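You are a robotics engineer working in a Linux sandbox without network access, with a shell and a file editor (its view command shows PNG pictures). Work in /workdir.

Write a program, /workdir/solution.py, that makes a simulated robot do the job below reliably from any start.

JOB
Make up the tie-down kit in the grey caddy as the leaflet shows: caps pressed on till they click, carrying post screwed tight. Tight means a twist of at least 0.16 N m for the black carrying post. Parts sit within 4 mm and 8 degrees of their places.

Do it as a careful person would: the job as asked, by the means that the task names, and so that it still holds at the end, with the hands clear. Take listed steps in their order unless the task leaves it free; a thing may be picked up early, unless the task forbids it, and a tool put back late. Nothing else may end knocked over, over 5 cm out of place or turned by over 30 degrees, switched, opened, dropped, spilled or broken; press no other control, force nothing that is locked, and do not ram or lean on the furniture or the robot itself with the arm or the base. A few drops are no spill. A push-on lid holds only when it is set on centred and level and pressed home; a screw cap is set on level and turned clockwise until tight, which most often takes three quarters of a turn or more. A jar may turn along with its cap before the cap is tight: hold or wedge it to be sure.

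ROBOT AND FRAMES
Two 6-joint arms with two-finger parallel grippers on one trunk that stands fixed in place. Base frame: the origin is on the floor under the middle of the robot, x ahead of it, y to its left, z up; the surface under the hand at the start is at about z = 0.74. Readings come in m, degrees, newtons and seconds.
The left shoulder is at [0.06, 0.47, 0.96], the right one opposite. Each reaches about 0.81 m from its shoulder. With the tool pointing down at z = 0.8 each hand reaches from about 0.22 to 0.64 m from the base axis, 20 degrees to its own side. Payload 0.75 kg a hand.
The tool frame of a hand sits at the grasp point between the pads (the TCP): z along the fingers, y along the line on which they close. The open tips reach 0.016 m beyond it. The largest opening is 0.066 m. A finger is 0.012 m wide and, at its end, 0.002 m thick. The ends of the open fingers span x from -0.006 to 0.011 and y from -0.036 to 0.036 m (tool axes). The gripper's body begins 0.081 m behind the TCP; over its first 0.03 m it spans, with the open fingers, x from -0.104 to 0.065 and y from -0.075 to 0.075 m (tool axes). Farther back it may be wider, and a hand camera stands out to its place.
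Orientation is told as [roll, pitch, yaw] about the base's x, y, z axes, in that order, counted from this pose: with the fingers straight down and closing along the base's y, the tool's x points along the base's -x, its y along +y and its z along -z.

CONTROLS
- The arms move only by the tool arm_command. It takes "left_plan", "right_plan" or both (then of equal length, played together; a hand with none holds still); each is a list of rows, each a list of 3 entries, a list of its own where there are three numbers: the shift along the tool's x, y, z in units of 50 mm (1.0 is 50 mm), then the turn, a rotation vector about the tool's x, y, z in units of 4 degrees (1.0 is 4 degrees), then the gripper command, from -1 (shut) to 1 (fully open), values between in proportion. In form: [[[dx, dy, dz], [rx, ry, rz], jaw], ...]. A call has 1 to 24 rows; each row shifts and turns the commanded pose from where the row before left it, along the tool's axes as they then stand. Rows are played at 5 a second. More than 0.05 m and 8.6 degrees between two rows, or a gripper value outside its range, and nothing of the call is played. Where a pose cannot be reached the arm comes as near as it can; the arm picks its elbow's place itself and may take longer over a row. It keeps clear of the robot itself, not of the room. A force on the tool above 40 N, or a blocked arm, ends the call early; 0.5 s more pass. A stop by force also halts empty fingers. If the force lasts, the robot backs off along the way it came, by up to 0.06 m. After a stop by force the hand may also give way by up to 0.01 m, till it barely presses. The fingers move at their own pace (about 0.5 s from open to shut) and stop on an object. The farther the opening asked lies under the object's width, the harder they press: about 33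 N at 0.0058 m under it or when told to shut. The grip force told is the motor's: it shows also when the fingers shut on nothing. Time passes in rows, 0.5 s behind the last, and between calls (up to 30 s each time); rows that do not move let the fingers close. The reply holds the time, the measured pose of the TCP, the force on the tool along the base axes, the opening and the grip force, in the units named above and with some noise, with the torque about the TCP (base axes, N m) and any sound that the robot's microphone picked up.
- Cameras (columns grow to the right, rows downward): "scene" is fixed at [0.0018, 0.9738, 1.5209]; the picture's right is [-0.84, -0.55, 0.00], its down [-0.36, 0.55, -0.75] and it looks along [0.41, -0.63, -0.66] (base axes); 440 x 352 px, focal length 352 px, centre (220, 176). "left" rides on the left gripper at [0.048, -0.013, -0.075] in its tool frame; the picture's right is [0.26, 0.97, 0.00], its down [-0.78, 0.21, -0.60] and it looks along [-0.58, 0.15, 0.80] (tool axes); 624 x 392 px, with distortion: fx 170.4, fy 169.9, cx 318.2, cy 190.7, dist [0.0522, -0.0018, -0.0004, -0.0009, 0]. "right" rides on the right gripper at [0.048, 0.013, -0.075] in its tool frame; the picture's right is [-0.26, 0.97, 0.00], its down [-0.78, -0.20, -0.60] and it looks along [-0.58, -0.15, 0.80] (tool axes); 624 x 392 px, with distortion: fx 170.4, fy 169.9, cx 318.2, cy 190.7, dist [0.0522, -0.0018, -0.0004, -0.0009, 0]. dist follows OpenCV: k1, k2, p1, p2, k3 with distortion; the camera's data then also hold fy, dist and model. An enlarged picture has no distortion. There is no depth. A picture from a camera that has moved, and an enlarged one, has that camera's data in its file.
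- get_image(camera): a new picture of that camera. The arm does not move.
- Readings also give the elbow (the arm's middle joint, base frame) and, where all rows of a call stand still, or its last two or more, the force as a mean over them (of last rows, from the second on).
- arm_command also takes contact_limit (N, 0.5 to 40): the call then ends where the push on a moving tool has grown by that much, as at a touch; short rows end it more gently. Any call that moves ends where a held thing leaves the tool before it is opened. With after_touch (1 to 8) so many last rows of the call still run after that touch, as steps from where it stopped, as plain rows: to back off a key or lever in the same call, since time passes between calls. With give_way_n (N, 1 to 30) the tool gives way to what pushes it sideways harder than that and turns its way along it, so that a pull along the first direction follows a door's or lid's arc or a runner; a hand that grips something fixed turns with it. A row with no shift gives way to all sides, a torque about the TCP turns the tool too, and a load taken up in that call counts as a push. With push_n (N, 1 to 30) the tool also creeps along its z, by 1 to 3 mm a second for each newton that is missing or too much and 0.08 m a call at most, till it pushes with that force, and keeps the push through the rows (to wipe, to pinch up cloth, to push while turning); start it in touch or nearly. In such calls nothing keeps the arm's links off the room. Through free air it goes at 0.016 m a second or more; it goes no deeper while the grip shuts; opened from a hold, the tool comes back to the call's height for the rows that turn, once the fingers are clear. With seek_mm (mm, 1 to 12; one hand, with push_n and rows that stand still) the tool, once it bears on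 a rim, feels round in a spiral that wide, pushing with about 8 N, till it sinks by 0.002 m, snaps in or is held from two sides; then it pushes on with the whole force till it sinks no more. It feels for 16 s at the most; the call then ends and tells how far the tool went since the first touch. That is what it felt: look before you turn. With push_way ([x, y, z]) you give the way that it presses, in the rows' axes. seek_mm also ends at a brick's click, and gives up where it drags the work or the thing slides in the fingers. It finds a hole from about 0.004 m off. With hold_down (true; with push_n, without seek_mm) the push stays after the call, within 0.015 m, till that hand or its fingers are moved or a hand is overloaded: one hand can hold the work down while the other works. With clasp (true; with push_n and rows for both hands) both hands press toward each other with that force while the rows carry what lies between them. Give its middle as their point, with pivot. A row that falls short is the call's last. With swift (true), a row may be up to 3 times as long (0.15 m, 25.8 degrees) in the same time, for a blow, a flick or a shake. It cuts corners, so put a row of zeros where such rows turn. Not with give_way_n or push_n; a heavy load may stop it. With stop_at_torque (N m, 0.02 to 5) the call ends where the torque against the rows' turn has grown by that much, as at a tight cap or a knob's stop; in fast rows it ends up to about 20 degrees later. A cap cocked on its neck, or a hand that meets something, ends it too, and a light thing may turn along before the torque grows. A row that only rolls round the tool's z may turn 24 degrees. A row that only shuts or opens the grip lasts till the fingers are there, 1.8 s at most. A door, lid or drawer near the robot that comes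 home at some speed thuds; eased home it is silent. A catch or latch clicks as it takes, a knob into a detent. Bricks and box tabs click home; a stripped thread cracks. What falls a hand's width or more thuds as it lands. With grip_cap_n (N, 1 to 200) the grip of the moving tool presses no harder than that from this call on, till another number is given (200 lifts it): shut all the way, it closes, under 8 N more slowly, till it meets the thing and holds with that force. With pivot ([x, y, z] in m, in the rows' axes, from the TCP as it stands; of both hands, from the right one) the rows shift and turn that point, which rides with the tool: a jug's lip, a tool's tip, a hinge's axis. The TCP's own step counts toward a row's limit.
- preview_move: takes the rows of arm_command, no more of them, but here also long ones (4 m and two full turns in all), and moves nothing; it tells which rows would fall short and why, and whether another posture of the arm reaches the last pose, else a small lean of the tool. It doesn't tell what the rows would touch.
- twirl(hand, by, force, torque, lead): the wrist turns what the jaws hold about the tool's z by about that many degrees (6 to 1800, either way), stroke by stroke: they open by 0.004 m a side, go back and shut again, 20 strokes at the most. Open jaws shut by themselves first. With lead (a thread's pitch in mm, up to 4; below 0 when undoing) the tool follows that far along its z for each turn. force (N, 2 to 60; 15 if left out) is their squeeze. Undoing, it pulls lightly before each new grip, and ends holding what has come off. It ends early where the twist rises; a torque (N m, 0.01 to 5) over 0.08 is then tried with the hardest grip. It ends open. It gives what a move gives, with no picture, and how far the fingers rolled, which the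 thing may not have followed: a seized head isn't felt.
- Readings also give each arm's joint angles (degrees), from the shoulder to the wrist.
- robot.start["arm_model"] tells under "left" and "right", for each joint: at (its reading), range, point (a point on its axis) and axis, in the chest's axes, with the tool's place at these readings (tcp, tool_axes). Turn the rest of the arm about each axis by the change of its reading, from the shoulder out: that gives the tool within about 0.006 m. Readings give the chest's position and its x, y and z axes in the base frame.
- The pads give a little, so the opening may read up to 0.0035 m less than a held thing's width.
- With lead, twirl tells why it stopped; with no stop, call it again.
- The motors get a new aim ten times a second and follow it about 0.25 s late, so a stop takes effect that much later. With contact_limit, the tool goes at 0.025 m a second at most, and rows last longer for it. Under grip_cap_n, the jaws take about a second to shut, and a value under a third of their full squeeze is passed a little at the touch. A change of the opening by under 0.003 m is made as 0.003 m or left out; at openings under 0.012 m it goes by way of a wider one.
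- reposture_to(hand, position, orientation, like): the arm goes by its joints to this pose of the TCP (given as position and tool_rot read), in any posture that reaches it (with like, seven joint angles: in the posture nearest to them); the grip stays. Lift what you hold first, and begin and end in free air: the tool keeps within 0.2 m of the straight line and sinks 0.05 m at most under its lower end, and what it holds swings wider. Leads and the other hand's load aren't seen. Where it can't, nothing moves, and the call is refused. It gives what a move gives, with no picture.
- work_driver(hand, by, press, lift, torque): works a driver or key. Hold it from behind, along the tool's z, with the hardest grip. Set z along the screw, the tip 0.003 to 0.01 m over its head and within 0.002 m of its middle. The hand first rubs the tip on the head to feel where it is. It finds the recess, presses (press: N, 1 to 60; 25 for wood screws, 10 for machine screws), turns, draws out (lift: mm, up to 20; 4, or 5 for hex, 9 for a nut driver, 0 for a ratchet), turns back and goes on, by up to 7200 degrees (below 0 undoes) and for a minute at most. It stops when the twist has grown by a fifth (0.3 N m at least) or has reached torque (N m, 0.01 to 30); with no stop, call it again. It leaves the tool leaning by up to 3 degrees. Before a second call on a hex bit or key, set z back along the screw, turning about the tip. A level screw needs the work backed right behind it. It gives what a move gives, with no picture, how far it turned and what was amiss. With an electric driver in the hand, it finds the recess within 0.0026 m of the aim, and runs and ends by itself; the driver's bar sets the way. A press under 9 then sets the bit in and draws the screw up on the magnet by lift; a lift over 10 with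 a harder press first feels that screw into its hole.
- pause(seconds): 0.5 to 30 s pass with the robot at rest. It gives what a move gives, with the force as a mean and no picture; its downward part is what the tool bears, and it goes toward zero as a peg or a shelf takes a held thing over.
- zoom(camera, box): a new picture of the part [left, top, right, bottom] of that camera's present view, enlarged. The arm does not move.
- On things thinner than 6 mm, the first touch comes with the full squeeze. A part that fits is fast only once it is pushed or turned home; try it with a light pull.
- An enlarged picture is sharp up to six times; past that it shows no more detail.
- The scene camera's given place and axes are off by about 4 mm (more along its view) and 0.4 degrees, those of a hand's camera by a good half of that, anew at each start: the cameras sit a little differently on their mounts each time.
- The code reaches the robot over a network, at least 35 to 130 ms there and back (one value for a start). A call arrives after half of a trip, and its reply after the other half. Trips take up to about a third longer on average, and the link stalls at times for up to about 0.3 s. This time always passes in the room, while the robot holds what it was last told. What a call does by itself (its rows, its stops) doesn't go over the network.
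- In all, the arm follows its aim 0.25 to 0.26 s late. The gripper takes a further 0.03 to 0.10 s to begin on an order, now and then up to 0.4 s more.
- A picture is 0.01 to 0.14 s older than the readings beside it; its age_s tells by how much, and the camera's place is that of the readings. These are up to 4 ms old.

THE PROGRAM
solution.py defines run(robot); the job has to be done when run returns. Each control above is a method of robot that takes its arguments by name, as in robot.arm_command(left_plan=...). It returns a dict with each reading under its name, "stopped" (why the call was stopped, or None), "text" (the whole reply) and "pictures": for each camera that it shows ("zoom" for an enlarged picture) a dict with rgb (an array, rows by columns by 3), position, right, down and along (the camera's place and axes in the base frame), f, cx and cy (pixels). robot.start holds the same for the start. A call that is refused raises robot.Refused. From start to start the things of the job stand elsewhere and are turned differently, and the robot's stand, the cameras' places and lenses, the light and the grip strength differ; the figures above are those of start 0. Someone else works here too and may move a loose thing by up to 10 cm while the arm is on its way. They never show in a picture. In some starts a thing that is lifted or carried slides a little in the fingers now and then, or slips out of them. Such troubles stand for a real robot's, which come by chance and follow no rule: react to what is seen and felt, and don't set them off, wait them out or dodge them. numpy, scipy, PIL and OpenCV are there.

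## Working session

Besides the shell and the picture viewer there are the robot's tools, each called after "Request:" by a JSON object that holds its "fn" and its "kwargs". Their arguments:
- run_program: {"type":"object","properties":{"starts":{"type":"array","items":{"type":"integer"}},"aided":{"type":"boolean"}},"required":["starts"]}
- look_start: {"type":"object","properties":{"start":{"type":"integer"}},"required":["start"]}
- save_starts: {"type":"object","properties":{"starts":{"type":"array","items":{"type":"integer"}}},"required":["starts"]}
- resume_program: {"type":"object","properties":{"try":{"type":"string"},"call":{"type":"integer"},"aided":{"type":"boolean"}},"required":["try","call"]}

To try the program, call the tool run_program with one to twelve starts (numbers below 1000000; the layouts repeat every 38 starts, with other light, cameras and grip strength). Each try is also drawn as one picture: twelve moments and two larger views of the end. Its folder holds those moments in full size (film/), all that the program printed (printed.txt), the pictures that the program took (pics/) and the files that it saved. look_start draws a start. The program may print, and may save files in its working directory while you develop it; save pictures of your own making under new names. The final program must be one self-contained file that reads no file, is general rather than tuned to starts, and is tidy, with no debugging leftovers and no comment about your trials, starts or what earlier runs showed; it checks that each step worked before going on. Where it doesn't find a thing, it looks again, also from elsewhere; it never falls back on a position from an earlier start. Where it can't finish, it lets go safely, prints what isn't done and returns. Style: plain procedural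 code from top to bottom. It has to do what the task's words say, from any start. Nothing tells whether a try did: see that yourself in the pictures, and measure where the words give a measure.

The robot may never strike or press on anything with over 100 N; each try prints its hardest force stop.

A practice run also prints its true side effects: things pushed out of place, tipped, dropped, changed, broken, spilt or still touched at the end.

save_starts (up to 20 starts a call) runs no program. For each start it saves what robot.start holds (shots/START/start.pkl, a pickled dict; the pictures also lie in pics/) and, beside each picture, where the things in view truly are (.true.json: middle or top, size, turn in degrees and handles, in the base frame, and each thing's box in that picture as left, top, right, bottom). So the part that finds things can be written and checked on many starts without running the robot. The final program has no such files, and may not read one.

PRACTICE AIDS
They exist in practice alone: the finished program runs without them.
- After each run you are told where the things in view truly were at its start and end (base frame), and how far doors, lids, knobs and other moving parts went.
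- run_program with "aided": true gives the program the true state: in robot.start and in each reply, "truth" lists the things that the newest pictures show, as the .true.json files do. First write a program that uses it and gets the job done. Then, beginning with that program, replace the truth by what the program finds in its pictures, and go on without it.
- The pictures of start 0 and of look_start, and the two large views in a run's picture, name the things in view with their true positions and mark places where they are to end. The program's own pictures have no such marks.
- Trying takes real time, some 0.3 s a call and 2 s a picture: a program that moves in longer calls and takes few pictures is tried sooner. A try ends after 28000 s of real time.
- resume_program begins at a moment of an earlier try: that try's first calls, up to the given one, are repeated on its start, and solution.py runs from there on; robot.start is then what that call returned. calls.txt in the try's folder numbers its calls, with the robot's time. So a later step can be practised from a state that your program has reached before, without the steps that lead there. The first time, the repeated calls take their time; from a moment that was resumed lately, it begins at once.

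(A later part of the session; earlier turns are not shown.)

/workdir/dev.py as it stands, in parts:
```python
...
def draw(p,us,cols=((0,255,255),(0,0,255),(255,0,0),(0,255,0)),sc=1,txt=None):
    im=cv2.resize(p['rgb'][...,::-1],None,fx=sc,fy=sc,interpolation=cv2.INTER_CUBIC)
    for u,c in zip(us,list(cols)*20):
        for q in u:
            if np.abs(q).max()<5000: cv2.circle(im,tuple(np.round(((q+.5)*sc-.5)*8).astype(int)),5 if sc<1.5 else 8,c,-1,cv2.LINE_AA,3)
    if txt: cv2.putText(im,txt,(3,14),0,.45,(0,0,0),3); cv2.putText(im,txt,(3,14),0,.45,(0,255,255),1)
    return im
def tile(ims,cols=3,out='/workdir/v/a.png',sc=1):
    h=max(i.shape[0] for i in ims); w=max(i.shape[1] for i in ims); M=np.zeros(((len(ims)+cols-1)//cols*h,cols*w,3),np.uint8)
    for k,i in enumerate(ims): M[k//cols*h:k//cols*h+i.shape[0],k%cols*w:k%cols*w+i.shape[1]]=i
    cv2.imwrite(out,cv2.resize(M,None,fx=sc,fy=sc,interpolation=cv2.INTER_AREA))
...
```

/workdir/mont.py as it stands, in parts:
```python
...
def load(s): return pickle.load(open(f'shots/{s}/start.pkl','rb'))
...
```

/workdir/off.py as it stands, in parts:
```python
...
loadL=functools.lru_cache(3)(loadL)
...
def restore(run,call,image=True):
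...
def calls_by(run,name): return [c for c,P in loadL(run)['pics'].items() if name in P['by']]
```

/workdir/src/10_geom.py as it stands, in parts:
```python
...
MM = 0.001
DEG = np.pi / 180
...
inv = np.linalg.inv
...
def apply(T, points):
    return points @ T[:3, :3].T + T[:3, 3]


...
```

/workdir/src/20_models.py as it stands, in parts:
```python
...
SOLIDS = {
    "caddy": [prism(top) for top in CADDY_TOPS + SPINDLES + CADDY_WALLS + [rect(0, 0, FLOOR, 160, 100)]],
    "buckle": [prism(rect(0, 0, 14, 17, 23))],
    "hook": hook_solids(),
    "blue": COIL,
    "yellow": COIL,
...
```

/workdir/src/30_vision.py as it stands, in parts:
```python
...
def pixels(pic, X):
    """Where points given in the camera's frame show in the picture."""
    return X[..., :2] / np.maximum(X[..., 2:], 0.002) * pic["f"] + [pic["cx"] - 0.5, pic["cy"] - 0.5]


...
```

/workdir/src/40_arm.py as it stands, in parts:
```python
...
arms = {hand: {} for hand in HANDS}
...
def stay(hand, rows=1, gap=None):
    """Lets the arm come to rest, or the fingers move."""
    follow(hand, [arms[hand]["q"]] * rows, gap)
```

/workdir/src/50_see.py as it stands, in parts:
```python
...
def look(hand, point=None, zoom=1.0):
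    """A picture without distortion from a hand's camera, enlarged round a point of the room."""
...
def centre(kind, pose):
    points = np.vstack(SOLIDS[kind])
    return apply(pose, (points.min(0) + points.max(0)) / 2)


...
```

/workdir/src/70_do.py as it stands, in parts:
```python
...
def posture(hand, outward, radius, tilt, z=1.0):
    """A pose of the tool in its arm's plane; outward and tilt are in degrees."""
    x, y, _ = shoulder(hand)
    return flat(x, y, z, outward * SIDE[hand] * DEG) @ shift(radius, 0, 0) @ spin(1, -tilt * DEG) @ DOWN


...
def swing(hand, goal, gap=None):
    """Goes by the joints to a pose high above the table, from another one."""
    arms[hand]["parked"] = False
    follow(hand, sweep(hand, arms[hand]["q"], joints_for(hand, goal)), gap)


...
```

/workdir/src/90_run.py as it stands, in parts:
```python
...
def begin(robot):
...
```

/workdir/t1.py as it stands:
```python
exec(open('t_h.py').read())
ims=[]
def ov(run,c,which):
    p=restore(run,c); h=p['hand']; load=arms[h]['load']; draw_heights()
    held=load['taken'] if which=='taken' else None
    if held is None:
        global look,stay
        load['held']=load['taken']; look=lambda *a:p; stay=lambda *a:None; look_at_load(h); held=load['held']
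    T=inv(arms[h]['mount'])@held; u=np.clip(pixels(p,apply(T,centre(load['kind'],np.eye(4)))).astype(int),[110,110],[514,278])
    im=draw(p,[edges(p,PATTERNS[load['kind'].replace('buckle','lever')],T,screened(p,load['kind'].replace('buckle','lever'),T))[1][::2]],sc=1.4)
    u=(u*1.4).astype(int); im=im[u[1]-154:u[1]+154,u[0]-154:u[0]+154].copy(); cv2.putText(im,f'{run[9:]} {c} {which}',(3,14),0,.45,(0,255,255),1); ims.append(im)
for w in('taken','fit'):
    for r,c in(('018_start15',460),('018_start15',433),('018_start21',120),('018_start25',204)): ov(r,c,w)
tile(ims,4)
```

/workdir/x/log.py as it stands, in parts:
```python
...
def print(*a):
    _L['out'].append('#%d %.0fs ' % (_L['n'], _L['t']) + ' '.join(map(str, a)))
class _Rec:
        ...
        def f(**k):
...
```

```bash
cd /workdir && cat src/80* src/90* && cat x/log.py x/t1.py && cat ed.py lg.sh cl.py vl.py off.py && ls runs | tail -30
```

```text
# ---------------------------------------------------------------- putting parts in

ENTRY = {"buckle": 22, "hook": 28, "blue": 69.5, "yellow": 69.5, "cap": 69.5, "guard": 25.5, "post": 24.5}
FASTENED = ("cap", "post")
REACH = {"post": 0.575, "cap": 0.615}


def caddy_in(pic, things=()):
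    """The caddy's pose as this hand finds it from here; None if it isn't about where it was."""
    for rough, mm, degrees in ((False, 1.5, 0.5), (True, 15, 4)):
        T, found, info = sight_caddy(pic, caddy_pose(), rough, things)
        if found > 0.55:
            doubt_caddy(mm, degrees)
            if learn(pic, T, info):
                T = sight_caddy(pic, caddy_pose(), False, things)[0] if rough else T
                draw_heights()
                return camera(pic) @ T
    return None


def caddy_below(hand, zoom=1.7):
    """Measures both the held part and the caddy under it."""
    caddy = caddy_in(look_at_load(hand, zoom))
    if caddy is None:
        raise Trouble("the caddy isn't where it was")
    return caddy


def beyond_reach(caddy):
    """By how much a seat lies too far from the shoulders; caps and post need a hand that is about upright."""
    return max(min(norm((caddy @ seat)[:2, 3] - shoulder(hand)[:2]) for hand in HANDS) - REACH.get(kind, 0.7)
               for kind, seat in SEATS[len(seated):])


def in_the_way(caddy):
    """How many loose parts the caddy would touch at this pose."""
    return sum((np.abs(apply(inv(caddy) @ part["pose"], np.vstack(SOLIDS[part["kind"]]))[:, :2]) < [0.175, 0.115]).all(1).any()
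               for part in loose)


def draw_caddy_near(urgent):
    """Slides a caddy that stands too far off nearer by its wall; unless that is urgent, only where the way is free."""
    caddy = caddy_pose()
    if beyond_reach(caddy) <= 0:
        return
    slides = [shift(*r * spin(2, a)[:3, 0]) for r in np.arange(0.015, 0.2, 0.01) for a in np.arange(90, 271, 10) * DEG]
    slides = [slide for slide in slides if beyond_reach(slide @ caddy) < -0.005]
    slide = min(slides, key=lambda slide: norm(slide[:2, 3]) + 0.03 * in_the_way(slide @ caddy))
    if in_the_way(slide @ caddy) and not urgent:
        return
    draw_heights()
    way = slide[:2, 3] / norm(slide[:2, 3])
    levers = np.array([(caddy @ grasp["pose"])[:2, 3] - caddy[:2, 3] for grasp in GRASPS["caddy"]])
    cost = grasp_costs("caddy", [caddy], wide_gap)[0, ..., 0] + 40 * np.abs(levers @ [-way[1], way[0]]) - 10 * levers @ way
    h, g = np.unravel_index(cost.argmin(), cost.shape)
    hand, grasp = HANDS[h], GRASPS["caddy"][g]
    clear_way_for(hand)
    travel(hand, raised(caddy @ grasp["pose"], 0.08), OPEN)
    stay(hand)
    seen = caddy_in(look(hand, caddy[:3, 3], 1.2))
    if seen is None or apart(seen, caddy) > 0.02:
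        raise Trouble("the caddy isn't where it was")
    grip(hand, "caddy", seen, grasp)
    move(hand, slide @ tool(hand), step=0.006)
    stay(hand, 3, wide_gap(grasp["width"]))
    move(hand, raised(tool(hand), 0.04), step=0.01)
    find_caddy(hand)


def misfit(kind, pose, seat):
    """How far a part is from its seat: sideways, upward, and by what angle."""
    d = offset(seat, pose)
    lean = np.arccos(min(1, seat[:3, 2] @ pose[:3, 2]))
    return norm(d[:2]), d[2], lean if kind in ROUND + ("post",) else norm(d[3:])


def insert(hand, seat):
    """Lowers the held part onto its seat, by what the hand's camera shows. Returns with the part still held."""
    load = arms[hand]["load"]
    kind, caddy = load["kind"], caddy_pose()
    entry = ENTRY[kind] * MM - seat[2, 3]
    draw_heights()
    pose, cost = aim_for(hand, caddy @ seat)
    if cost >= BLOCKED:
        raise Trouble(f"the {kind} can't be brought to its seat as it is held")
    seat = inv(caddy) @ pose

    def over(height):
        return raised(caddy @ seat, height) @ inv(load["held"])

    cell["heard"] = ""
    travel(hand, over(0.09 - seat[2, 3]))
    caddy = caddy_below(hand, 1.3)
    for _ in range(3):
        for _ in range(3):
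            move(hand, over(entry + 0.01))
            caddy = caddy_below(hand)
            if apart(tool(hand), over(0)) < 4 * MM:
                break
        align(hand, over(entry + 0.003), 0.9 * MM)
        lower(hand, over(1 * MM))
        if "snap" in cell["heard"]:
            return
        caddy = caddy_below(hand)
        aside, above, angle = misfit(kind, load_pose(hand), caddy @ seat)
        print(f"{kind}: {aside / MM:.1f} mm aside, {above / MM:.1f} mm above, {angle / DEG:.1f} degrees off its seat")
        if aside < 3.5 * MM and above < entry - 3 * MM and (above < 4.5 * MM or kind in FASTENED) and angle < 7 * DEG:
            return
        move(hand, raised(tool(hand), entry + 0.016 - above), step=0.012)
    raise Trouble(f"the {kind} didn't go onto its seat")


def click_on(hand, seat):
    """Presses a cap that sits loose on its spindle home, with the shut fingertips and the hand as upright as can be."""
    for _ in range(3):
        if "snap" in cell["heard"]:
            return
        cap = check_seated(hand, "cap", seat)
        poses = cap @ TURNS["cap"][:, None] @ [grasp["pose"] for grasp in grasps(0, 0, 20, 16, (0,), 0, 0.0, range(0, 30, 4))]
        cost = costs(hand, raised(poses, 0.004), 0.0) + 30 * (1 + poses[..., 2, 2])
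        touch = poses.reshape(-1, 4, 4)[cost.argmin()]
        tips = apply(touch, TIP)
        touch = shift(*apply(cap, np.array([0, 0, 0.016])) - tips[tips[:, 2] < tips[:, 2].min() + 1.5 * MM].mean(0)) @ touch
        travel(hand, raised(touch, 0.02), 0.0)
        align(hand, raised(touch, 0.007), 1.5 * MM)
        lower(hand, touch)
        for force in (20, 30):
            if "snap" not in cell["heard"]:
                rows = [[[0, 0, 0], [0, 0, 0], -1]] * 10
                take_readings(cell["robot"].arm_command(**{hand + "_plan": rows}, push_n=force, push_way=list(-tool(hand)[2, :3])))
                resync(hand)
        move(hand, raised(touch, 0.03), step=0.012)
    if "snap" not in cell["heard"]:
        raise Trouble("the cap didn't click")


def tighten(hand):
    """Turns on in small steps; returns whether the twist has come to about twice the 0.16 N m that count as tight."""
    twists = [0.0, 0.0]
    while len(twists) < 26 and arms[hand]["aim"][5] < LIMITS[5, 1]:
        roll(hand, arms[hand]["aim"][5] + 1.5 * DEG, 2 * DEG)
        twists.append(arms[hand]["twist"])
        if np.mean(twists[-3:]) > 0.3 or twists[-1] > 0.45:
            return True
    return False


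def screw_on(hand):
    """Turns the post that stands on its stud clockwise, stroke by stroke, till it is tight."""
    arm, top = arms[hand], tool(hand)[2, 3]
    for stroke in range(1, 12):
        while arm["q"][5] < 130 * DEG:
            free = roll(hand, min(arm["q"][5] + 90 * DEG, 135 * DEG), 4 * DEG, stop_at_torque=0.15)
            if (not free or arm["twist"] > 0.17) and tighten(hand):
                return
        place = tool(hand)
        stay(hand, 2, wide_gap(arm["load"]["width"]))
        roll(hand, -165 * DEG, 8 * DEG)
        move(hand, shift(*place[:2, 3] - tool(hand)[:2, 3], top - min(stroke * 1.2, 7) * MM - tool(hand)[2, 3]) @ tool(hand))
        stay(hand, 3, 0.0)
        if not holding(hand):
            break
    raise Trouble("the post didn't get tight")


def check_seated(hand, kind, seat):
    """Looks at a part that has been let go; returns its pose."""
    stay(hand, 2, max(arms[hand]["asked"], 0.05))
    pic = look(hand, centre(kind, caddy_pose() @ seat), 1.7)
    caddy = caddy_in(pic, [(kind, caddy_pose() @ seat)])
    if caddy is None:
        raise Trouble("the caddy isn't where it was")
    T = inv(camera(pic)) @ caddy @ seat
    sigma = np.r_[2 * MM, 2 * MM, 2 * MM, 2 * DEG, 2 * DEG, 4 * DEG]
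    T, found, _ = fit(pic, kind, T, screened(pic, kind, T), sigma, (10, 6, 4, 2.5, 2))
    aside, above, angle = misfit(kind, camera(pic) @ T, caddy @ seat)
    print(f"   let go: found {found:.2f} {aside / MM:.1f} mm aside, {above / MM:.1f} mm above, {angle / DEG:.1f} degrees")
    return camera(pic) @ T

# ---------------------------------------------------------------- the job

def begin(robot):
    cell.clear()
    cell.update(robot=robot, heard="", state=np.zeros(33), covariance=np.diag(np.r_[ERROR_SPREAD, ERROR_SPREAD, 0, 0, 0] ** 2))
    loose.clear()
    seated.clear()
    take_readings(robot.start)
    for n, hand in enumerate(HANDS):
        arm, lens = arms[hand], robot.start["pictures"][hand]
        mount = inv(forward(hand, arm["q"])) @ given_pose(lens)
        arm.update({"errors": cell["state"][15 * n:15 * n + 15], "lens": lens, "given mount": mount, "mount": mount,
                    "lag": np.zeros((2, 6)), "asked": OPEN, "load": None, "parked": False, "tips": []})
        resync(hand)
        move(hand, raised(tool(hand), max(0, 1.0 - tool(hand)[2, 3])))


def fetch(kind, seat):
    """Gets a part of this kind into a hand that can put it on the seat; returns that hand."""
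    if not any(part["kind"] == kind for part in loose):
        survey()
    parts = [part for part in loose if part["kind"] == kind]
    if not parts:
        raise Trouble(f"no {kind} is in sight")
    part = min(parts, key=lambda part: plan(part, seat)[0] - 5 * part["score"])
    for _ in range(4):
        hand, stop = take(part, seat)
        if stop is None:
            return hand
        part = set_down(hand, stop)
    raise Trouble(f"the {kind} didn't get near enough to its seat")


def fit_in(kind, seat, again):
    """Brings one part of this kind to its seat."""
    hand = next((hand for hand in HANDS if holding(hand)), None)
    if not hand:
        draw_caddy_near(again or kind in FASTENED)
        hand = fetch(kind, seat)
    insert(hand, seat)
    if kind == "post":
        screw_on(hand)
    let_go(hand, 0.04)
    if kind == "cap":
        click_on(hand, seat)
    check_seated(hand, kind, seat)
    seated.append((kind, seat))


def recover(keep_load):
    """After a failed step: draws the hand up, looks what has changed near it and frees it of its load."""
    for hand in HANDS:
        arm = arms[hand]
        if arm["parked"]:
            continue
        resync(hand)
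        if not holding(hand):
            arm["load"] = None
            stay(hand, 2, max(arm["gap"], 0.014))
        place = tool(hand)[:3, 3]
        move(hand, raised(tool(hand), np.clip(TABLE + 0.13 - place[2], 0.02, 0.08)), step=0.015)
        pics = look_near(hand, place)
        if norm(place[:2] - caddy_pose()[:2, 3]) < 0.2 and caddy_in(pics[0]) is None:
            find_caddy(hand)
        for pic in pics:
            note_parts(pic)
        if holding(hand) and not keep_load:
            put_aside(hand)


def run(robot):
    begin(robot)
    survey()
    for kind, seat in SEATS:
        for attempt in range(6):
            try:
                if attempt:
                    recover(attempt % 2)
                fit_in(kind, seat, attempt > 1)
                break
            except Trouble as trouble:
                print(trouble)
        else:
            recover(False)
            break
    for hand in HANDS:
        park(hand)

# ======================== development harness
import pickle, traceback, builtins, time as _time
np.set_printoptions(precision=1, suppress=True, linewidth=200)
_L = dict(calls=[], fits=[], lag=[], n=0, npic=0, t=0, truth=[], out=[])
def print(*a):
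    _L['out'].append('#%d %.0fs ' % (_L['n'], _L['t']) + ' '.join(map(str, a)))
class _Rec:
    def __init__(s, r): s.r = r; s.start = r.start; s.Refused = r.Refused
    def __getattr__(s, name):
        def f(**k):
            r = getattr(s.r, name)(**k); _L['n'] += 1; _L['t'] = r.get('t', _L['t'])
            if name != 'zoom': _L['last'] = r
            if 'truth' in r: _L['truth'] = r['truth']
            for p in r['pictures'].values(): p['call'] = _L['n']; p['truth'] = r.get('truth')
            _L['calls'].append((name, k, dict(r, pictures={c: {a: b for a, b in p.items() if a != 'rgb'} for c, p in r['pictures'].items()})))
            extra = [x for x in r if not x.startswith(('left', 'right', 'chest')) and x not in ('t', 'text', 'stopped', 'pictures', 'truth')]
            extra = [x for x in extra if x != 'stops so far']
            if name != 'zoom' and (extra or r['stopped']): 'force on the tool changed' in str(r['stopped']) and not r.get('heard') or print('   !', name, {x[:60]: str(r[x])[:150] for x in extra if x != 'stops so far'} or '', r['stopped'] if not extra else '')
            return r
        return f
_fit = fit
def fit(pic, kind, T, cover, sigma, *a, **k):
    res = _fit(pic, kind, T, cover, sigma, *a, **k)
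    shape = k.get('pattern') or PATTERNS[kind]
    _L['fits'].append(dict(call=pic.get('call'), kind=kind, T0=T, T=res[0], found=float(res[1]), info=res[2], hand=pic['hand'], q=pic['q'], gap=pic['gap'], C=camera(pic),
                           mount=arms[pic['hand']]['mount'], u=edges(pic, shape, res[0], cover)[1].astype(np.float32), truth=pic.get('truth'), by=traceback.extract_stack(limit=2)[0].name, sigma=sigma, args=a, cover=cv2.imencode('.png', cover)[1]))
    return res
_follow = follow
def follow(hand, path, *a, **k):
    q0 = arms[hand]['q']; r = _follow(hand, path, *a, **k)
    _L['lag'].append(dict(h=hand, call=_L['n'], q0=q0, before=path[-2] if len(path) > 1 else q0, goal=path[-1], q=arms[hand]['q'], aim=arms[hand]['aim'], F=_L['last'][hand + '_force'], opt=k, load=bool(arms[hand]['load']), by=traceback.extract_stack(limit=3)[0].name))
    return r
_plan = plan
def plan(part, seat):
    r = _plan(part, seat)
    if traceback.extract_stack(limit=2)[0].name == 'take':
        G = part['pose'] @ r[2]['pose']
        print('  plan', part['kind'], centre(part['kind'], part['pose']) / MM, 'cost %.1f' % r[0], r[1], 'w%d' % round(r[2]['width'] / MM), 'tilt %.0f' % (np.arccos(-G[2, 2] * .9999) / DEG), 'stop', None if r[3] is None else r[3][:2, 3] / MM)
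    return r
_survey = survey
def survey():
    _survey()
    print('survey', cell['state'][30:] / [MM, MM, DEG], ' '.join('%s(%.0f,%.0f|%.2f)' % (p['kind'], *centre(p['kind'], p['pose'])[:2] / MM, p['score']) for p in sorted(loose, key=lambda p: p['kind'])))
    cv2.imwrite('map%d.png' % _L['n'], (cell['bare'] * 120 + cell['table'] * 100).astype(np.uint8))
    for h in HANDS: print('  ', h, arms[h]['errors'] / np.r_[MM, MM, MM, [DEG] * 6, spread(1, 1)], (arms[h]['mount'] - arms[h]['given mount'])[:3, 3] / MM)
_lal = look_at_load
def look_at_load(hand, *a):
    h0 = arms[hand]['load']['held']; n = len(_L['fits']); pic = _lal(hand, *a); P = shift(*PINCH)
    d = offset(P, arms[hand]['load']['held'] @ inv(h0) @ P) / spread(1, 1); f = [round(x['found'], 2) for x in _L['fits'][n:]]
    _L.setdefault('held', []).append((_L['n'], arms[hand]['load']['kind'], d, f))
    if norm(d[:3]) > 2.5 or norm(d[3:]) > 4 or max(f) < .5: print('   held moved', d, f)
    return pic
import copy
_look = look
def look(hand, point=None, zoom=1.0):
    pic = _look(hand, point, zoom); a = arms[hand]
    _L.setdefault('pics', {})[_L['n']] = copy.deepcopy(dict(hand=hand, q=pic['q'], gap=pic['gap'], load=pic['load'], mount=a['mount'], mat=a.get('mat'), state=cell['state'], cov=cell['covariance'].astype(np.float32), point=point, zoom=zoom,
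        seated=seated, loose=loose, by=[f.name for f in traceback.extract_stack(limit=4)[:3]], part=_L.get('part')))
    return pic
_inspect = inspect
def inspect(hand, part):
    _L['part'] = copy.deepcopy(part); r = _inspect(hand, part); _L['part'] = None; return r
_run = run
def run(robot):
    t0 = _time.time(); robot = _Rec(robot)
    try: globals().get('trial', _run)(robot)
    except Exception: print(traceback.format_exc())
    _L.update(final=_L['truth'], nseated=len(seated), caddy=caddy_pose(), bare=cell.get('bare'), table=cell.get('table'))
    open('out.txt', 'w').write('\n'.join(_L['out']))
    pickle.dump(_L, open('L.pkl', 'wb'))
    builtins.print('seated', len(seated), 'real s', round(_time.time() - t0), _L['out'][-1][-100:].replace('\n', ' '))
def trial(robot):
    SEATS[:] = [SEATS[i] for i in (18,)]
    _run(robot)
def sub(f,a,b,n=1):
    f=f if '/' in f else __import__('glob').glob('/workdir/src/'+f+'*')[0]
    t=open(f).read(); assert a in t,(f,a); open(f,'w').write(t.replace(a,b) if n==0 else t.replace(a,b,n))
def func(f,name,new):
    import re
    f=f if '/' in f else __import__('glob').glob('/workdir/src/'+f+'*')[0]
    t=open(f).read(); m=re.search(r'^def %s\(.*?(?=^\S|\Z)'%name,t,re.S|re.M) ; 
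    m=re.search(r'^def %s\(.*?\n(?=\n\n\S|\Z)'%name,t,re.S|re.M); assert m,name
    open(f,'w').write(t[:m.start()]+new.strip('\n')+'\n'+t[m.end():] if new else t[:m.start()]+t[m.end()+2:])
#!/bin/bash
# lg.sh run [pattern-to-drop] : compact log
sed -e 's/ mm aside,/a/; s/ mm above,/z/; s/ degrees.*/d/; s/; the commanded pose.*//; s/(the readings.*//; s/arm_command //; s/ stop None//' runs/$1/out.txt | grep -vE "   (left|right) \[|survey ${2:+|$2}" | cut -c1-${W:-150}
# cl.py run from to : the calls
import sys,pickle,numpy as np
np.set_printoptions(precision=1,suppress=True,linewidth=200)
L=pickle.load(open(f'/workdir/runs/{sys.argv[1]}/L.pkl','rb'))
for c in range(int(sys.argv[2]),min(int(sys.argv[3]),len(L['calls']))+1):
    n,k,r=L['calls'][c-1]
    if n=='zoom': print(c,'zoom',k['camera']); continue
    h=k.get('hand') or ('left' if 'left_plan' in k else 'right')
    print(c,'%.0fs'%r['t'],n[:7],h[0],len(k.get(h+'_plan',[])),{a:np.round(b,2) for a,b in k.items() if not a.endswith('plan') and a not in('hand','like','position','orientation')} or '',np.array(r[h+'_position'])*1000,'F',r[h+'_force'],'Tz',r[h+'_ft_torque'][2],'gap %.1f'%(r[h+'_finger_gap']*1000),r[h+'_gripper_force'],(r['stopped'] or '')[:70])
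# vl.py run calls...   : overlay of the fits of these calls
import sys
exec(open('/workdir/dev.py').read())
import json
def loadL(run):
    return pickle.load(open(f'/workdir/runs/{run}/L.pkl','rb'))
def picof(run,L,call):
    fs=sorted(glob.glob(f'/workdir/runs/{run}/pics/*_zoom.png'),key=lambda f:int(os.path.basename(f).split('_')[0]))
    zc=[i+1 for i,c in enumerate(L['calls']) if c[0]=='zoom']
    f=fs[zc.index(call)]
    p=dict(L['calls'][call-1][2]['pictures']['zoom']); p['rgb']=cv2.imread(f)[...,::-1].copy(); p['smooth']=cv2.GaussianBlur(p['rgb'].astype(np.float32),(0,0),.7)
    return p
if __name__=='__main__':
    os.system('rm -f /workdir/v/a.png'); run=sys.argv[1]; L=loadL(run); ims=[]
    raw='raw' in sys.argv; args=[a for a in sys.argv[2:] if a!='raw']
    calls=[]
    zc=[i+1 for i,c in enumerate(L['calls']) if c[0]=='zoom']
    for a in args:
        if '-' in a: lo,hi=map(int,a.split('-')); calls+=[c for c in zc if lo<=c<=hi]
        else: calls.append(min(zc,key=lambda c:abs(c-int(a))))
    for c in calls:
        fs=[f for f in L['fits'] if f['call']==c]
        fs=[max([f for f in fs if f['kind']==k],key=lambda f:f['found']) for k in dict.fromkeys(f['kind'] for f in fs)]
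        ims.append(draw(picof(run,L,c),[] if raw else [f['u'] for f in fs],txt=f'#{c} '+' '.join('%s %.2f'%(f['kind'],f['found']) for f in fs)))
    tile(ims,2 if len(ims)<=4 else 3,sc=1 if len(ims)<=4 else .75)
exec(open('/workdir/vl.py').read().split("if __name__")[0])
import copy,functools,time
loadL=functools.lru_cache(3)(loadL)
NAME={'hook':'hook','blue strap':'blue','yellow':'yellow','cap':'cap','guard':'guard','buckle':'buckle','post':'post','caddy':'caddy'}
def restore(run,call,image=True):
    L=loadL(run); call=min(L['pics'],key=lambda c:abs(c-call)); P=copy.deepcopy(L['pics'][call]); h=P['hand']
    if 'given mount' not in arms['left']: setup(0)
    cell.update(state=P['state'],covariance=P['cov'].astype(float),bare=L['bare'].copy(),table=L['table'],heard='')
    for k,hh in enumerate(HANDS):
        last=[p for p in L['pics'].values() if p['hand']==hh][-1]
        arms[hh].update(errors=cell['state'][15*k:15*k+15],mat=last['mat'],mount=last['mount'],load=None)
    arms[h].update(q=P['q'],gap=P['gap'],load=P['load']); loose[:]=P['loose']; seated[:]=P['seated']
    if not image: return P
    p=picof(run,L,call); p.update(hand=h,q=P['q'],gap=P['gap'],load=P['load'],P=P,call=call)
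    return p
def truths(p):
    return [([v for k,v in NAME.items() if k in t['name']][0],np.array(t['centre']),t['yaw'],t['tilt']) for t in (p.get('truth') or []) if any(k in t['name'] for k in NAME)]
def calls_by(run,name): return [c for c,P in loadL(run)['pics'].items() if name in P['by']]
004_start0
005_start0
006_start0
007_start0
008_start0
009_start0
009_start27
010_start0
010_start21
010_start5
011_start0
011_start14
012_start0
012_start14
012_start3
012_start7
013_start0
013_start21
013_start7
014_start0
014_start7
015_start0
016_start0
017_start0
018_start0
018_start12
018_start15
018_start21
018_start25
018_start29
```

```bash
cd /workdir && ls start0/pics pics | head -30; cat t_h.py; cat t2.py; cat t_g.py; cat dev.py; cat drops.py; ls runs/018_start15
```

```text
pics:

start0/pics:
000_left.json
000_left.png
000_right.json
000_right.png
000_scene.json
000_scene.png
exec(open('off.py').read())
def items(runs,kinds):
    D=[]
    for run in runs:
        L=loadL(run)
        for c in calls_by(run,'look_at_load'):
            P=L['pics'][c]; fs=[f for f in L['fits'] if f['call']==c and f['kind']=='caddy' and f['found']>.55]
            if P['load']['kind'] not in kinds or not fs: continue
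            p=restore(run,c); tr=truths(p); Tc=fs[-1]['T']; tc=[t for t in tr if t[0]=='caddy']
            if not tc: continue
            C=flat(*tc[0][1][:2],TABLE,tc[0][2]*DEG)
            if (inv(C)@camera(p)@Tc)[0,0]<0: Tc=Tc@spin(2,np.pi)
            W=C@inv(Tc)   # true camera pose
            est=centre(P['load']['kind'],W@inv(P['mount'])@P['load']['held'])
            t=min([t for t in tr if t[0]==P['load']['kind']],key=lambda t:norm(t[1]-est))
            if norm(t[1]-est)>.012: continue
            draw_heights(); k=P['load']['kind']
            D.append((run,c,W,t))
    return D
def bench(D,show=0):
    global look,stay
    E=[]; prev=None; ims=[]
    for run,c,W,t in D:
        p=restore(run,c); h=p['hand']; load=arms[h]['load']; draw_heights()
        t0=load['taken']
        if prev is not None and np.allclose(prev['t0'],t0): load['taken']=prev['taken']
        load['t0']=t0
        look=lambda *a:p; stay=lambda *a:None; look_at_load(h); prev=load
        tl=W@inv(arms[h]['mount']); X=tl@load['held']; e=(centre(load['kind'],X)-t[1])/MM
        y=tl[:3,1]; x=np.cross(y,[0,0,1]); tilt=np.arccos(min(1,X[2,2]))/DEG
        E.append([e@x,e@y,e[2],tilt-t[3],wrap(np.arctan2(X[1,0],X[0,0])-t[2]*DEG)/DEG*(load['kind'] not in ROUND),np.arccos(-tl[2,2]*.9999)/DEG])
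        if show and (abs(E[-1][0])>show or abs(E[-1][3])>5):
            T=inv(arms[h]['mount'])@load['held']; u=np.clip(pixels(p,apply(T,centre(load['kind'],np.eye(4)))).astype(int),[130,130],[494,258])
            im=draw(p,[edges(p,PATTERNS[load['kind'].replace('buckle','lever')],T,screened(p,load['kind'].replace('buckle','lever'),T))[1]])[u[1]-130:u[1]+130,u[0]-130:u[0]+130].copy()
            cv2.putText(im,f'{run[9:]} {c} '+' '.join('%.0f'%v for v in E[-1]),(3,14),0,.45,(0,255,255),1); ims.append(im)
    E=np.array(E); print(len(E),'median',np.median(E,0)[:5],'rms',np.sqrt((E**2).mean(0))[:5],'|x|>2: %d'%(np.abs(E[:,0])>2).sum())
    if ims: tile(ims[::len(ims)//10+1],5)
    return E
RUNS=[f[5:] for f in sorted(glob.glob('runs/018*'))]
exec(open('t_h.py').read())
for k in ('blue','hook','guard','buckle'):
    D,first=pickle.load(open(f'v/D_{k}.pkl','rb')); print(k); bench(first); bench(D[::1+(k=='buckle')],2)
    if k=='guard': os.system('cp v/a.png v/b.png')
exec(open('off.py').read())
ims=[]; _fit=fit; last=[]
def fit(*a,**k):
    r=_fit(*a,**k); last.append((r,a)); return r
_rec=recognise
def recognise(*a):
    r=_rec(*a); sc.append(r[0]); return r
for run in sys.argv[2:]:
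    L=loadL(run)
    for c in calls_by(run,'inspect'):
        P=L['pics'][c]
        if P['part']['kind']==sys.argv[1]:
            p=restore(run,c); look=lambda *a:p; last.clear(); sc=[]; part=copy.deepcopy(P['part']); r=inspect(p['hand'],part)
            u=pixels(p,apply(inv(camera(p)),centre(part['kind'],part['pose']))).astype(int); us=[]; f=0
            if last: (T,f,_),a=max(last,key=lambda x:x[0][1]); us=[edges(p,PATTERNS[a[1]],T,a[3])[1]]
            im=draw(p,us); u=np.clip(u,[110,110],[514,278]); im=im[u[1]-110:u[1]+110,u[0]-110:u[0]+110].copy()
            cv2.putText(im,f'{run[-2:]} {c} s{sc[0]:.2f} f{f:.2f}',(3,14),0,.45,(0,255,255),1); ims.append(im)
tile(ims[:18],6,sc=.9)
import glob,pickle,os
for _f in sorted(glob.glob('/workdir/src/*.py')): exec(compile(open(_f).read(),_f,'exec'))
np.set_printoptions(precision=2,suppress=True,linewidth=200)
def campose(p):
    R=np.stack([p['right'],p['down'],p['along']],1); u,_,v=np.linalg.svd(R); T=shift(*p['position']); T[:3,:3]=u@v; return T
def toolpose(r,h):
    T=shift(*r[h+'_position']); T[:3,:3]=Rotation.from_euler('xyz',r[h+'_tool_rot'],degrees=True).as_matrix()@DOWN[:3,:3]; return T
def undist(p,z=1.3):
    if 'dist' in p:
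        K=np.array([[p['f'],0,p['cx']-.5],[0,p['fy'],p['cy']-.5],[0,0,1]]); K2=np.array([[p['f']*z,0,311.5],[0,p['f']*z,190*z-.5],[0,0,1]])
        p=dict(p,f=p['f']*z,cx=312,cy=190*z,rgb=cv2.remap(p['rgb'],*cv2.initUndistortRectifyMap(K,p['dist'],None,K2,(624,388),cv2.CV_32FC1),cv2.INTER_CUBIC)); del p['dist'],p['fy']
    p['smooth']=cv2.GaussianBlur(p['rgb'].astype(np.float32),(0,0),.7); return p
def draw(p,us,cols=((0,255,255),(0,0,255),(255,0,0),(0,255,0)),sc=1,txt=None):
    im=cv2.resize(p['rgb'][...,::-1],None,fx=sc,fy=sc,interpolation=cv2.INTER_CUBIC)
    for u,c in zip(us,list(cols)*20):
        for q in u:
            if np.abs(q).max()<5000: cv2.circle(im,tuple(np.round(((q+.5)*sc-.5)*8).astype(int)),5 if sc<1.5 else 8,c,-1,cv2.LINE_AA,3)
    if txt: cv2.putText(im,txt,(3,14),0,.45,(0,0,0),3); cv2.putText(im,txt,(3,14),0,.45,(0,255,255),1)
    return im
def tile(ims,cols=3,out='/workdir/v/a.png',sc=1):
    h=max(i.shape[0] for i in ims); w=max(i.shape[1] for i in ims); M=np.zeros(((len(ims)+cols-1)//cols*h,cols*w,3),np.uint8)
    for k,i in enumerate(ims): M[k//cols*h:k//cols*h+i.shape[0],k%cols*w:k%cols*w+i.shape[1]]=i
    cv2.imwrite(out,cv2.resize(M,None,fx=sc,fy=sc,interpolation=cv2.INTER_AREA))
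def setup(n):
    s=pickle.load(open(f'/workdir/shots/{n}/start.pkl','rb')); cell['state']=np.zeros(33); cell['covariance']=np.diag(np.r_[ERROR_SPREAD,ERROR_SPREAD,.1,.1,.1]**2); loose.clear()
    for k,h in enumerate(HANDS):
        M=inv(toolpose(s,h))@given_pose(s['pictures'][h]); arms[h].update({'errors':cell['state'][15*k:15*k+15],'mount':M,'given mount':M})
    return s
def topic(e):
    p=undist(e['p']); p.update(hand=e['h'],tag=e['tag'],gap=e['r'][e['h']+'_finger_gap'],q=backward(e['h'],given_pose(p)@inv(arms[e['h']]['given mount']))); return p
import sys,pickle,glob,numpy as np,re
for f in sorted(sum([glob.glob(f'/workdir/runs/{a}*/L.pkl') for a in sys.argv[1:]],[])):
    L=pickle.load(open(f,'rb')); t0={}; n=0; out=[]
    for c,(name,k,r) in enumerate(L['calls'],1):
        if name=='zoom': continue
        h=k.get('hand') or ('left' if 'left_plan' in k else 'right')
        held=r[h+'_gripper_force']>15 and r[h+'_finger_gap']>.002
        if held and h not in t0: t0[h]=(r['t'],np.array(r[h+'_position']),c); n+=1
        if h in t0 and not held:
            if h+'_plan' in k and k[h+'_plan'][-1][2]<-.99:
                P=[p for cc,p in L['pics'].items() if cc<c and (p.get('part') or p['load'])][-1]
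                out.append('#%d %s %.0fs %s'%(c,(P['load'] or P['part'])['kind'],r['t']-t0[h][0],((np.array(r[h+'_position'])-t0[h][1])*1000).round().astype(int)))
            del t0[h]
    print(f.split('/')[-2],n,'grips;','; '.join(out))
L.pkl
calls.txt
film
film.png
map69.png
out.txt
pics
printed.txt
solution.py
```

View /workdir/start0/pics/000_scene.png

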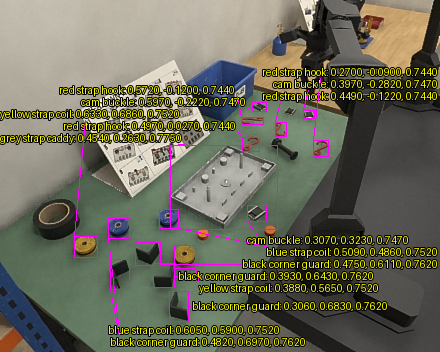

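```bash
cd /workdir && ls shots | head -50 | tr '\n' ' '; ls runs; ls runs/018_start15/pics | head -5; cat runs/018_start15/out.txt | head -5; ls x e7 e8 e9 | head -40
```

```text
0 1 10 11 12 13 14 15 16 17 18 19 2 20 21 22 23 24 25 26 27 28 29 3 30 31 32 33 34 35 36 37 38 39 4 5 6 7 8 9 002_start1
004_start0
005_start0
006_start0
007_start0
008_start0
009_start0
009_start27
010_start0
010_start21
010_start5
011_start0
011_start14
012_start0
012_start14
012_start3
012_start7
013_start0
013_start21
013_start7
014_start0
014_start7
015_start0
016_start0
017_start0
018_start0
018_start12
018_start15
018_start21
018_start25
018_start29
000_left.json
000_left.png
000_right.json
000_right.png
000_scene.json
#69 74s survey [433.8 343.2 -93.6] blue(321,776|0.66) blue(725,662|0.72) buckle(305,34|0.50) buckle(387,75|0.71) buckle(606,-41|0.63) buckle(254,-126|0.79) buckle(584,186|0.76) cap(362,550|0.72) cap(607,469|0.75) guard(449,841|0.69) guard(491,674|0.72) guard(712,755|0.40) guard(279,847|0.82) guard(492,768|0.76) hook(426,-150|0.78) hook(573,80|0.78) hook(512,-83|0.74) hook(478,102|0.80) post(273,28|0.55) yellow(526,558|0.59)
#69 74s    left [-0.5 -1.  -0.1 -1.   0.5 -0.5  4.3 -0.4 -4.1 -0.1 -1.6  0.5 -0.4 -0.  -0.2] [ 2.1 -0.4 -2.1]
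#69 74s    right [ 0.5  1.   1.1  0.4  0.7 -0.8 -2.5 -0.1  0.7 -0.5  0.2 -0.2  0.   0.5  0. ] [ 0.  -0.2 -0.6]
#69 74s   plan buckle [387.5  74.6 747. ] cost 0.3 left w34 tilt 1 stop None
#75 108s   plan buckle [386.4  78.7 747. ] cost 0.0 left w34 tilt 1 stop None
e7:
above.png
above_w.png
buckle0.png
buckle0_w.png
buckle1.png
buckle1_w.png
buckle2.png
buckle2_w.png
caddy0.png
caddy0_w.png
caddy1.png
caddy1_w.png
caddy2.png
caddy2_w.png
caddy3.png
caddy3_w.png
caddy4.png
caddy4_w.png
caddy5.png
caddy5_w.png
caddy6.png
caddy6_w.png
caddy7.png
caddy7_w.png
coil0.png
coil0_w.png
coil1.png
coil1_w.png
coil2.png
coil2_w.png
guard0.png
guard0_w.png
guard1.png
guard1_w.png
guard2.png
guard2_w.png
hook0.png
hook0_w.png
hook1.png
```

```bash
cd /workdir && cat > x/leaf.py <<'EOF'
def trial(robot):
    begin(robot)
    s = robot.start['truth']
    ims = []
    p = robot.start['pictures']['scene']
    rgb = p['rgb'].astype(int)
    white = ((rgb.min(2) > 150) & (rgb.max(2) - rgb.min(2) < 45)).astype(np.uint8)
    for h, out in (('left', -25),):
        swing(h, posture(h, out, 0.45, 50, 1.0)); stay(h)
        cv2.imwrite('leaf.png', look(h, None, 1.0)['rgb'][..., ::-1])
EOF
python3 - <<'EOF'
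import cv2,numpy as np
ims=[]
for s in range(1,38,2):
    im=cv2.imread(f'/workdir/shots/{s}/pics/000_scene.png') if __import__('os').path.exists(f'/workdir/shots/{s}/pics/000_scene.png') else None
    if im is None:
        import pickle; im=pickle.load(open(f'/workdir/shots/{s}/start.pkl','rb'))['pictures']['scene']['rgb'][...,::-1]
    ims.append(cv2.resize(im[30:230,50:270],None,fx=1.5,fy=1.5,interpolation=cv2.INTER_CUBIC))
ims=ims[:15]
cv2.imwrite('/workdir/v/a.png',np.vstack([np.hstack(ims[i*5:i*5+5]) for i in range(3)]))
EOF
```

```text
(no output)
```

View /workdir/v/a.png

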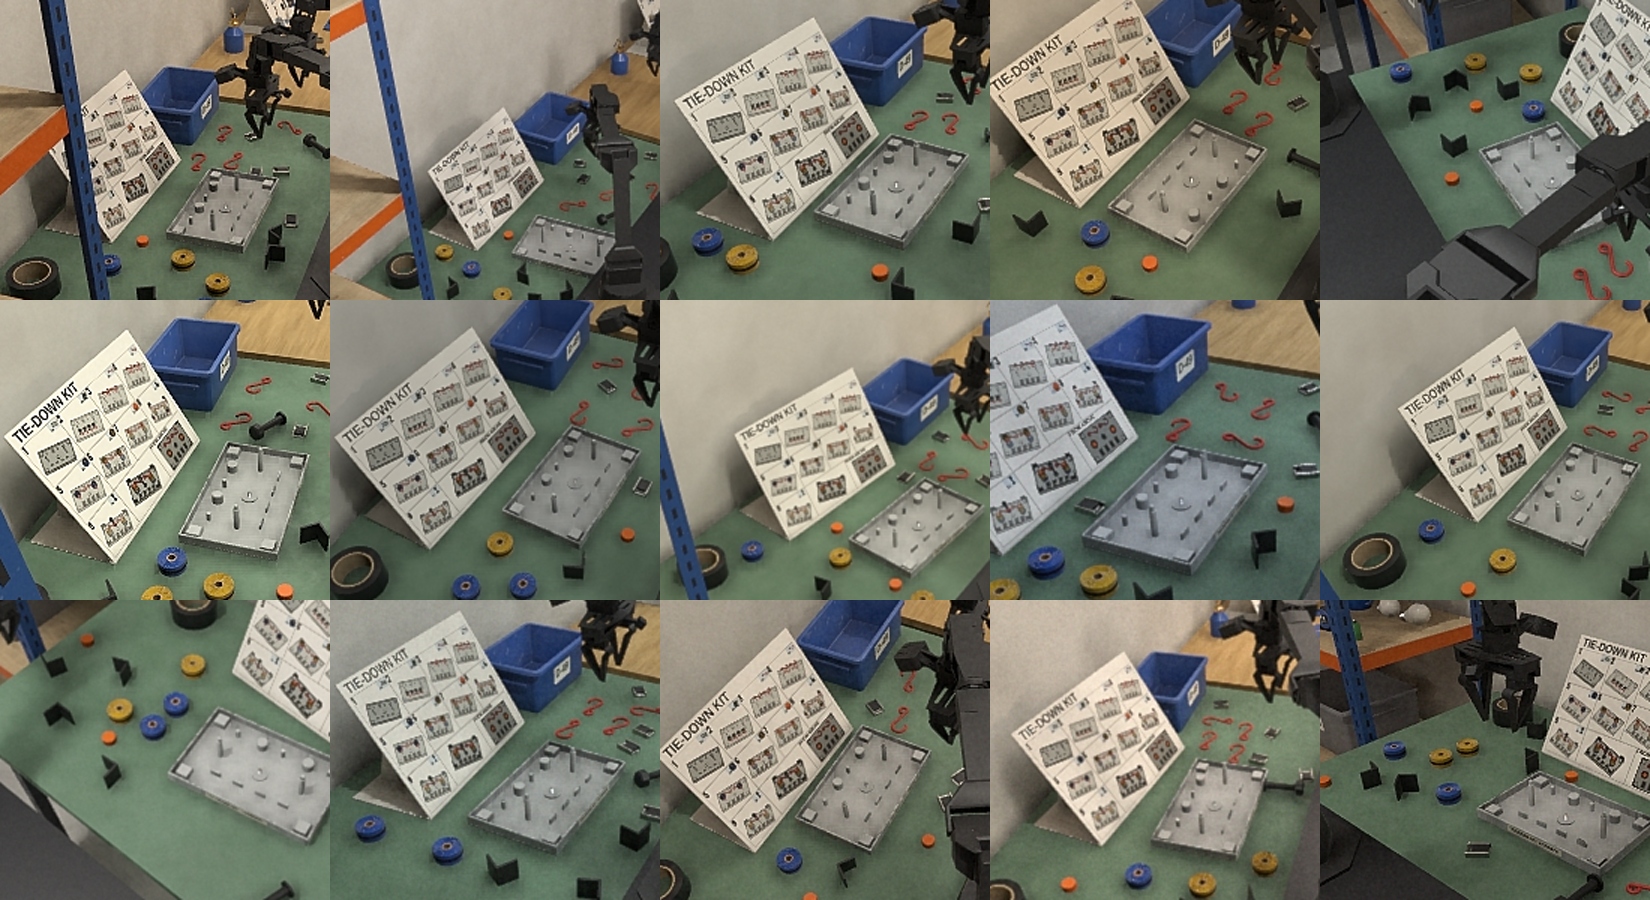

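```bash
cd /workdir && cat > t3.py <<'EOF'
exec(open('t_h.py').read())
D,first=pickle.load(open('v/D_guard.pkl','rb')); ims=[]
print(len(D),len(first))
for run,c,W,t in D[:10]:
    p=restore(run,c); load=arms[p['hand']]['load']; T=inv(p['P']['mount'])@load['taken']
    u=np.clip(pixels(p,apply(T,centre('guard',np.eye(4)))).astype(int),[160,160],[464,228])
    im=draw(p,[pixels(p,apply(T,np.vstack(SOLIDS['guard'])))])[u[1]-160:u[1]+160,u[0]-160:u[0]+160].copy()
    ims.append((255*(im/255.)**.6).astype(np.uint8))
tile(ims,5)
EOF
python3 t3.py
```

```text
33 8
```

View /workdir/v/a.png

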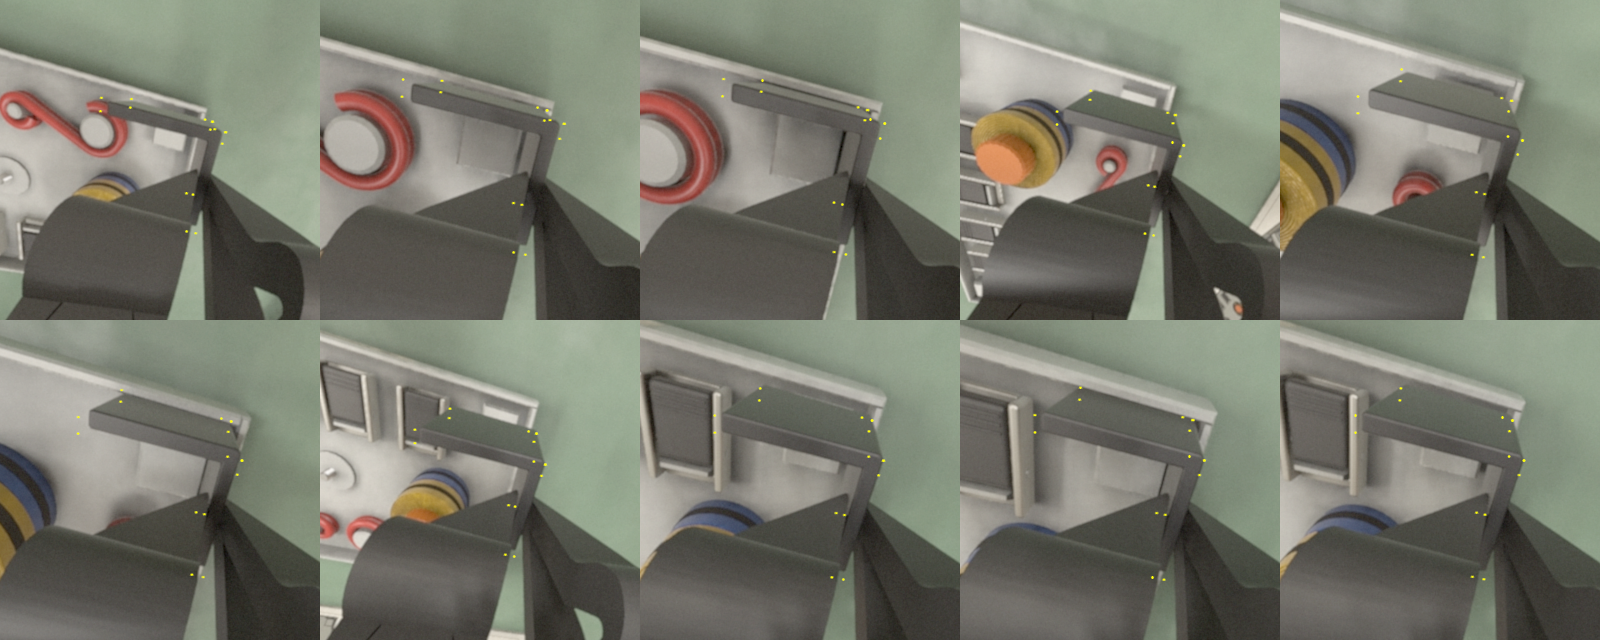

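```bash
cd /workdir && grep -h -A12 guard shots/0/pics/000_scene.true.json | tr -d ' \n' | cut -c1-500; echo; cat > t3.py <<'EOF'
exec(open('t_h.py').read())
D,first=pickle.load(open('v/D_guard.pkl','rb')); ims=[]
for run,c,W,t in D[:12]:
    p=restore(run,c); load=arms[p['hand']]['load']; tl=W@inv(arms[p['hand']]['mount']); X=tl@load['taken']
    print(run,c,(centre('guard',X)-t[1])/MM,t[2:],np.arccos(X[2,2])/DEG,np.arccos(-tl[2,2])/DEG,(inv(load['taken'])@[.003,0,.012,1])[:3]/MM)
for run in ('018_start15','018_start15'):
  for c in calls_by(run,'inspect'):
    P=loadL(run)['pics'][c]
    if P['part']['kind']=='guard' and len(ims)<8:
        p=restore(run,c); f=[f for f in loadL(run)['fits'] if f['call']==c]
        if not f: continue
        T=f[-1]['T']
        u=np.clip(pixels(p,apply(T,centre('guard',np.eye(4)))).astype(int),[110,110],[514,278])
        im=draw(p,[pixels(p,apply(T,np.vstack(SOLIDS['guard'])))],sc=1.5)[int(1.5*u[1])-165:int(1.5*u[1])+165,int(1.5*u[0])-165:int(1.5*u[0])+165].copy()
        ims.append((255*(im/255.)**.6).astype(np.uint8))
tile(ims,4)
EOF
python3 t3.py
```

```text
{"time_s":0.0,"things":[{"name":"greystrapcaddy","centre":[0.454,0.263,0.775],"size":[0.32,0.2,0.07],"yaw":-91.0,"tilt":0,"foot_top_z":[0.74,0.809],"box":[170,145,277,229]},{"name":"blackcornerguard","centre":[0.393,0.643,0.762],"size":[0.042,0.042,0.045],"yaw":-57.0,"tilt":0,"foot_top_z":[0.74,0.785],"box":[153,263,174,287]},{"name":"bluestrapcoil","centre":[0.605,0.59,0.752],"size":[0.054,0.054,0.025],"yaw":178.0,"tilt":0,"foot_top_z":[0.74,0.765],"box":[108,218,129,238]},{"name":"redstraphook

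018_start15 719 [0.61 0.63 6.45] (85.0, 0) 0.8707439491168605 10.758669920943712 [19.   -4.11 32.95]
018_start15 722 [0.34 0.72 6.71] (85.0, 3) 3.212800817854276 13.193278518757863 [19.   -4.11 32.95]
018_start15 727 [ 1.13 -0.31  6.54] (85.0, 3) 2.9411512707337275 12.94312567678088 [19.   -4.11 32.95]
018_start15 742 [-1.28 -0.49  3.45] (175.0, 0) 0.34664830374546446 0.4711579951749752 [19.   -2.7  33.64]
018_start15 745 [-0.8  -0.03  3.6 ] (175.0, 3) 0.5372472899010231 0.48952549442952176 [19.   -2.7  33.64]
018_start15 749 [-1.07 -0.45  3.65] (175.0, 1) 2.547646050229035 2.7064575264227444 [19.   -2.7  33.64]
018_start15 765 [ 1.18 -0.47  1.66] (-95.0, 1) 0.3148611797268103 0.3362450386894542 [19.   -3.71 31.71]
018_start15 768 [ 0.74 -1.34  2.79] (-95.0, 1) 0.9199868998130123 0.9507393839295568 [19.   -3.71 31.71]
018_start15 772 [ 0.33 -0.67  3.31] (-95.0, 1) 1.4554600975588394 1.4886165492927343 [19.   -3.71 31.71]
018_start15 776 [ 1.06 -1.36  2.81] (-95.0, 2) 1.3647704692936806 1.3262678570692543 [19.   -3.71 31.71]
018_start15 781 [-0.04 -1.14  2.49] (-95.0, 0) 0.4120783824122087 0.3913815561823253 [19.   -3.71 31.71]
013_start0 193 [-0.22  0.36  0.21] (90.0, 0) 0.2763522152195802 10.073952811060398 [19.   -4.06 32.64]
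```

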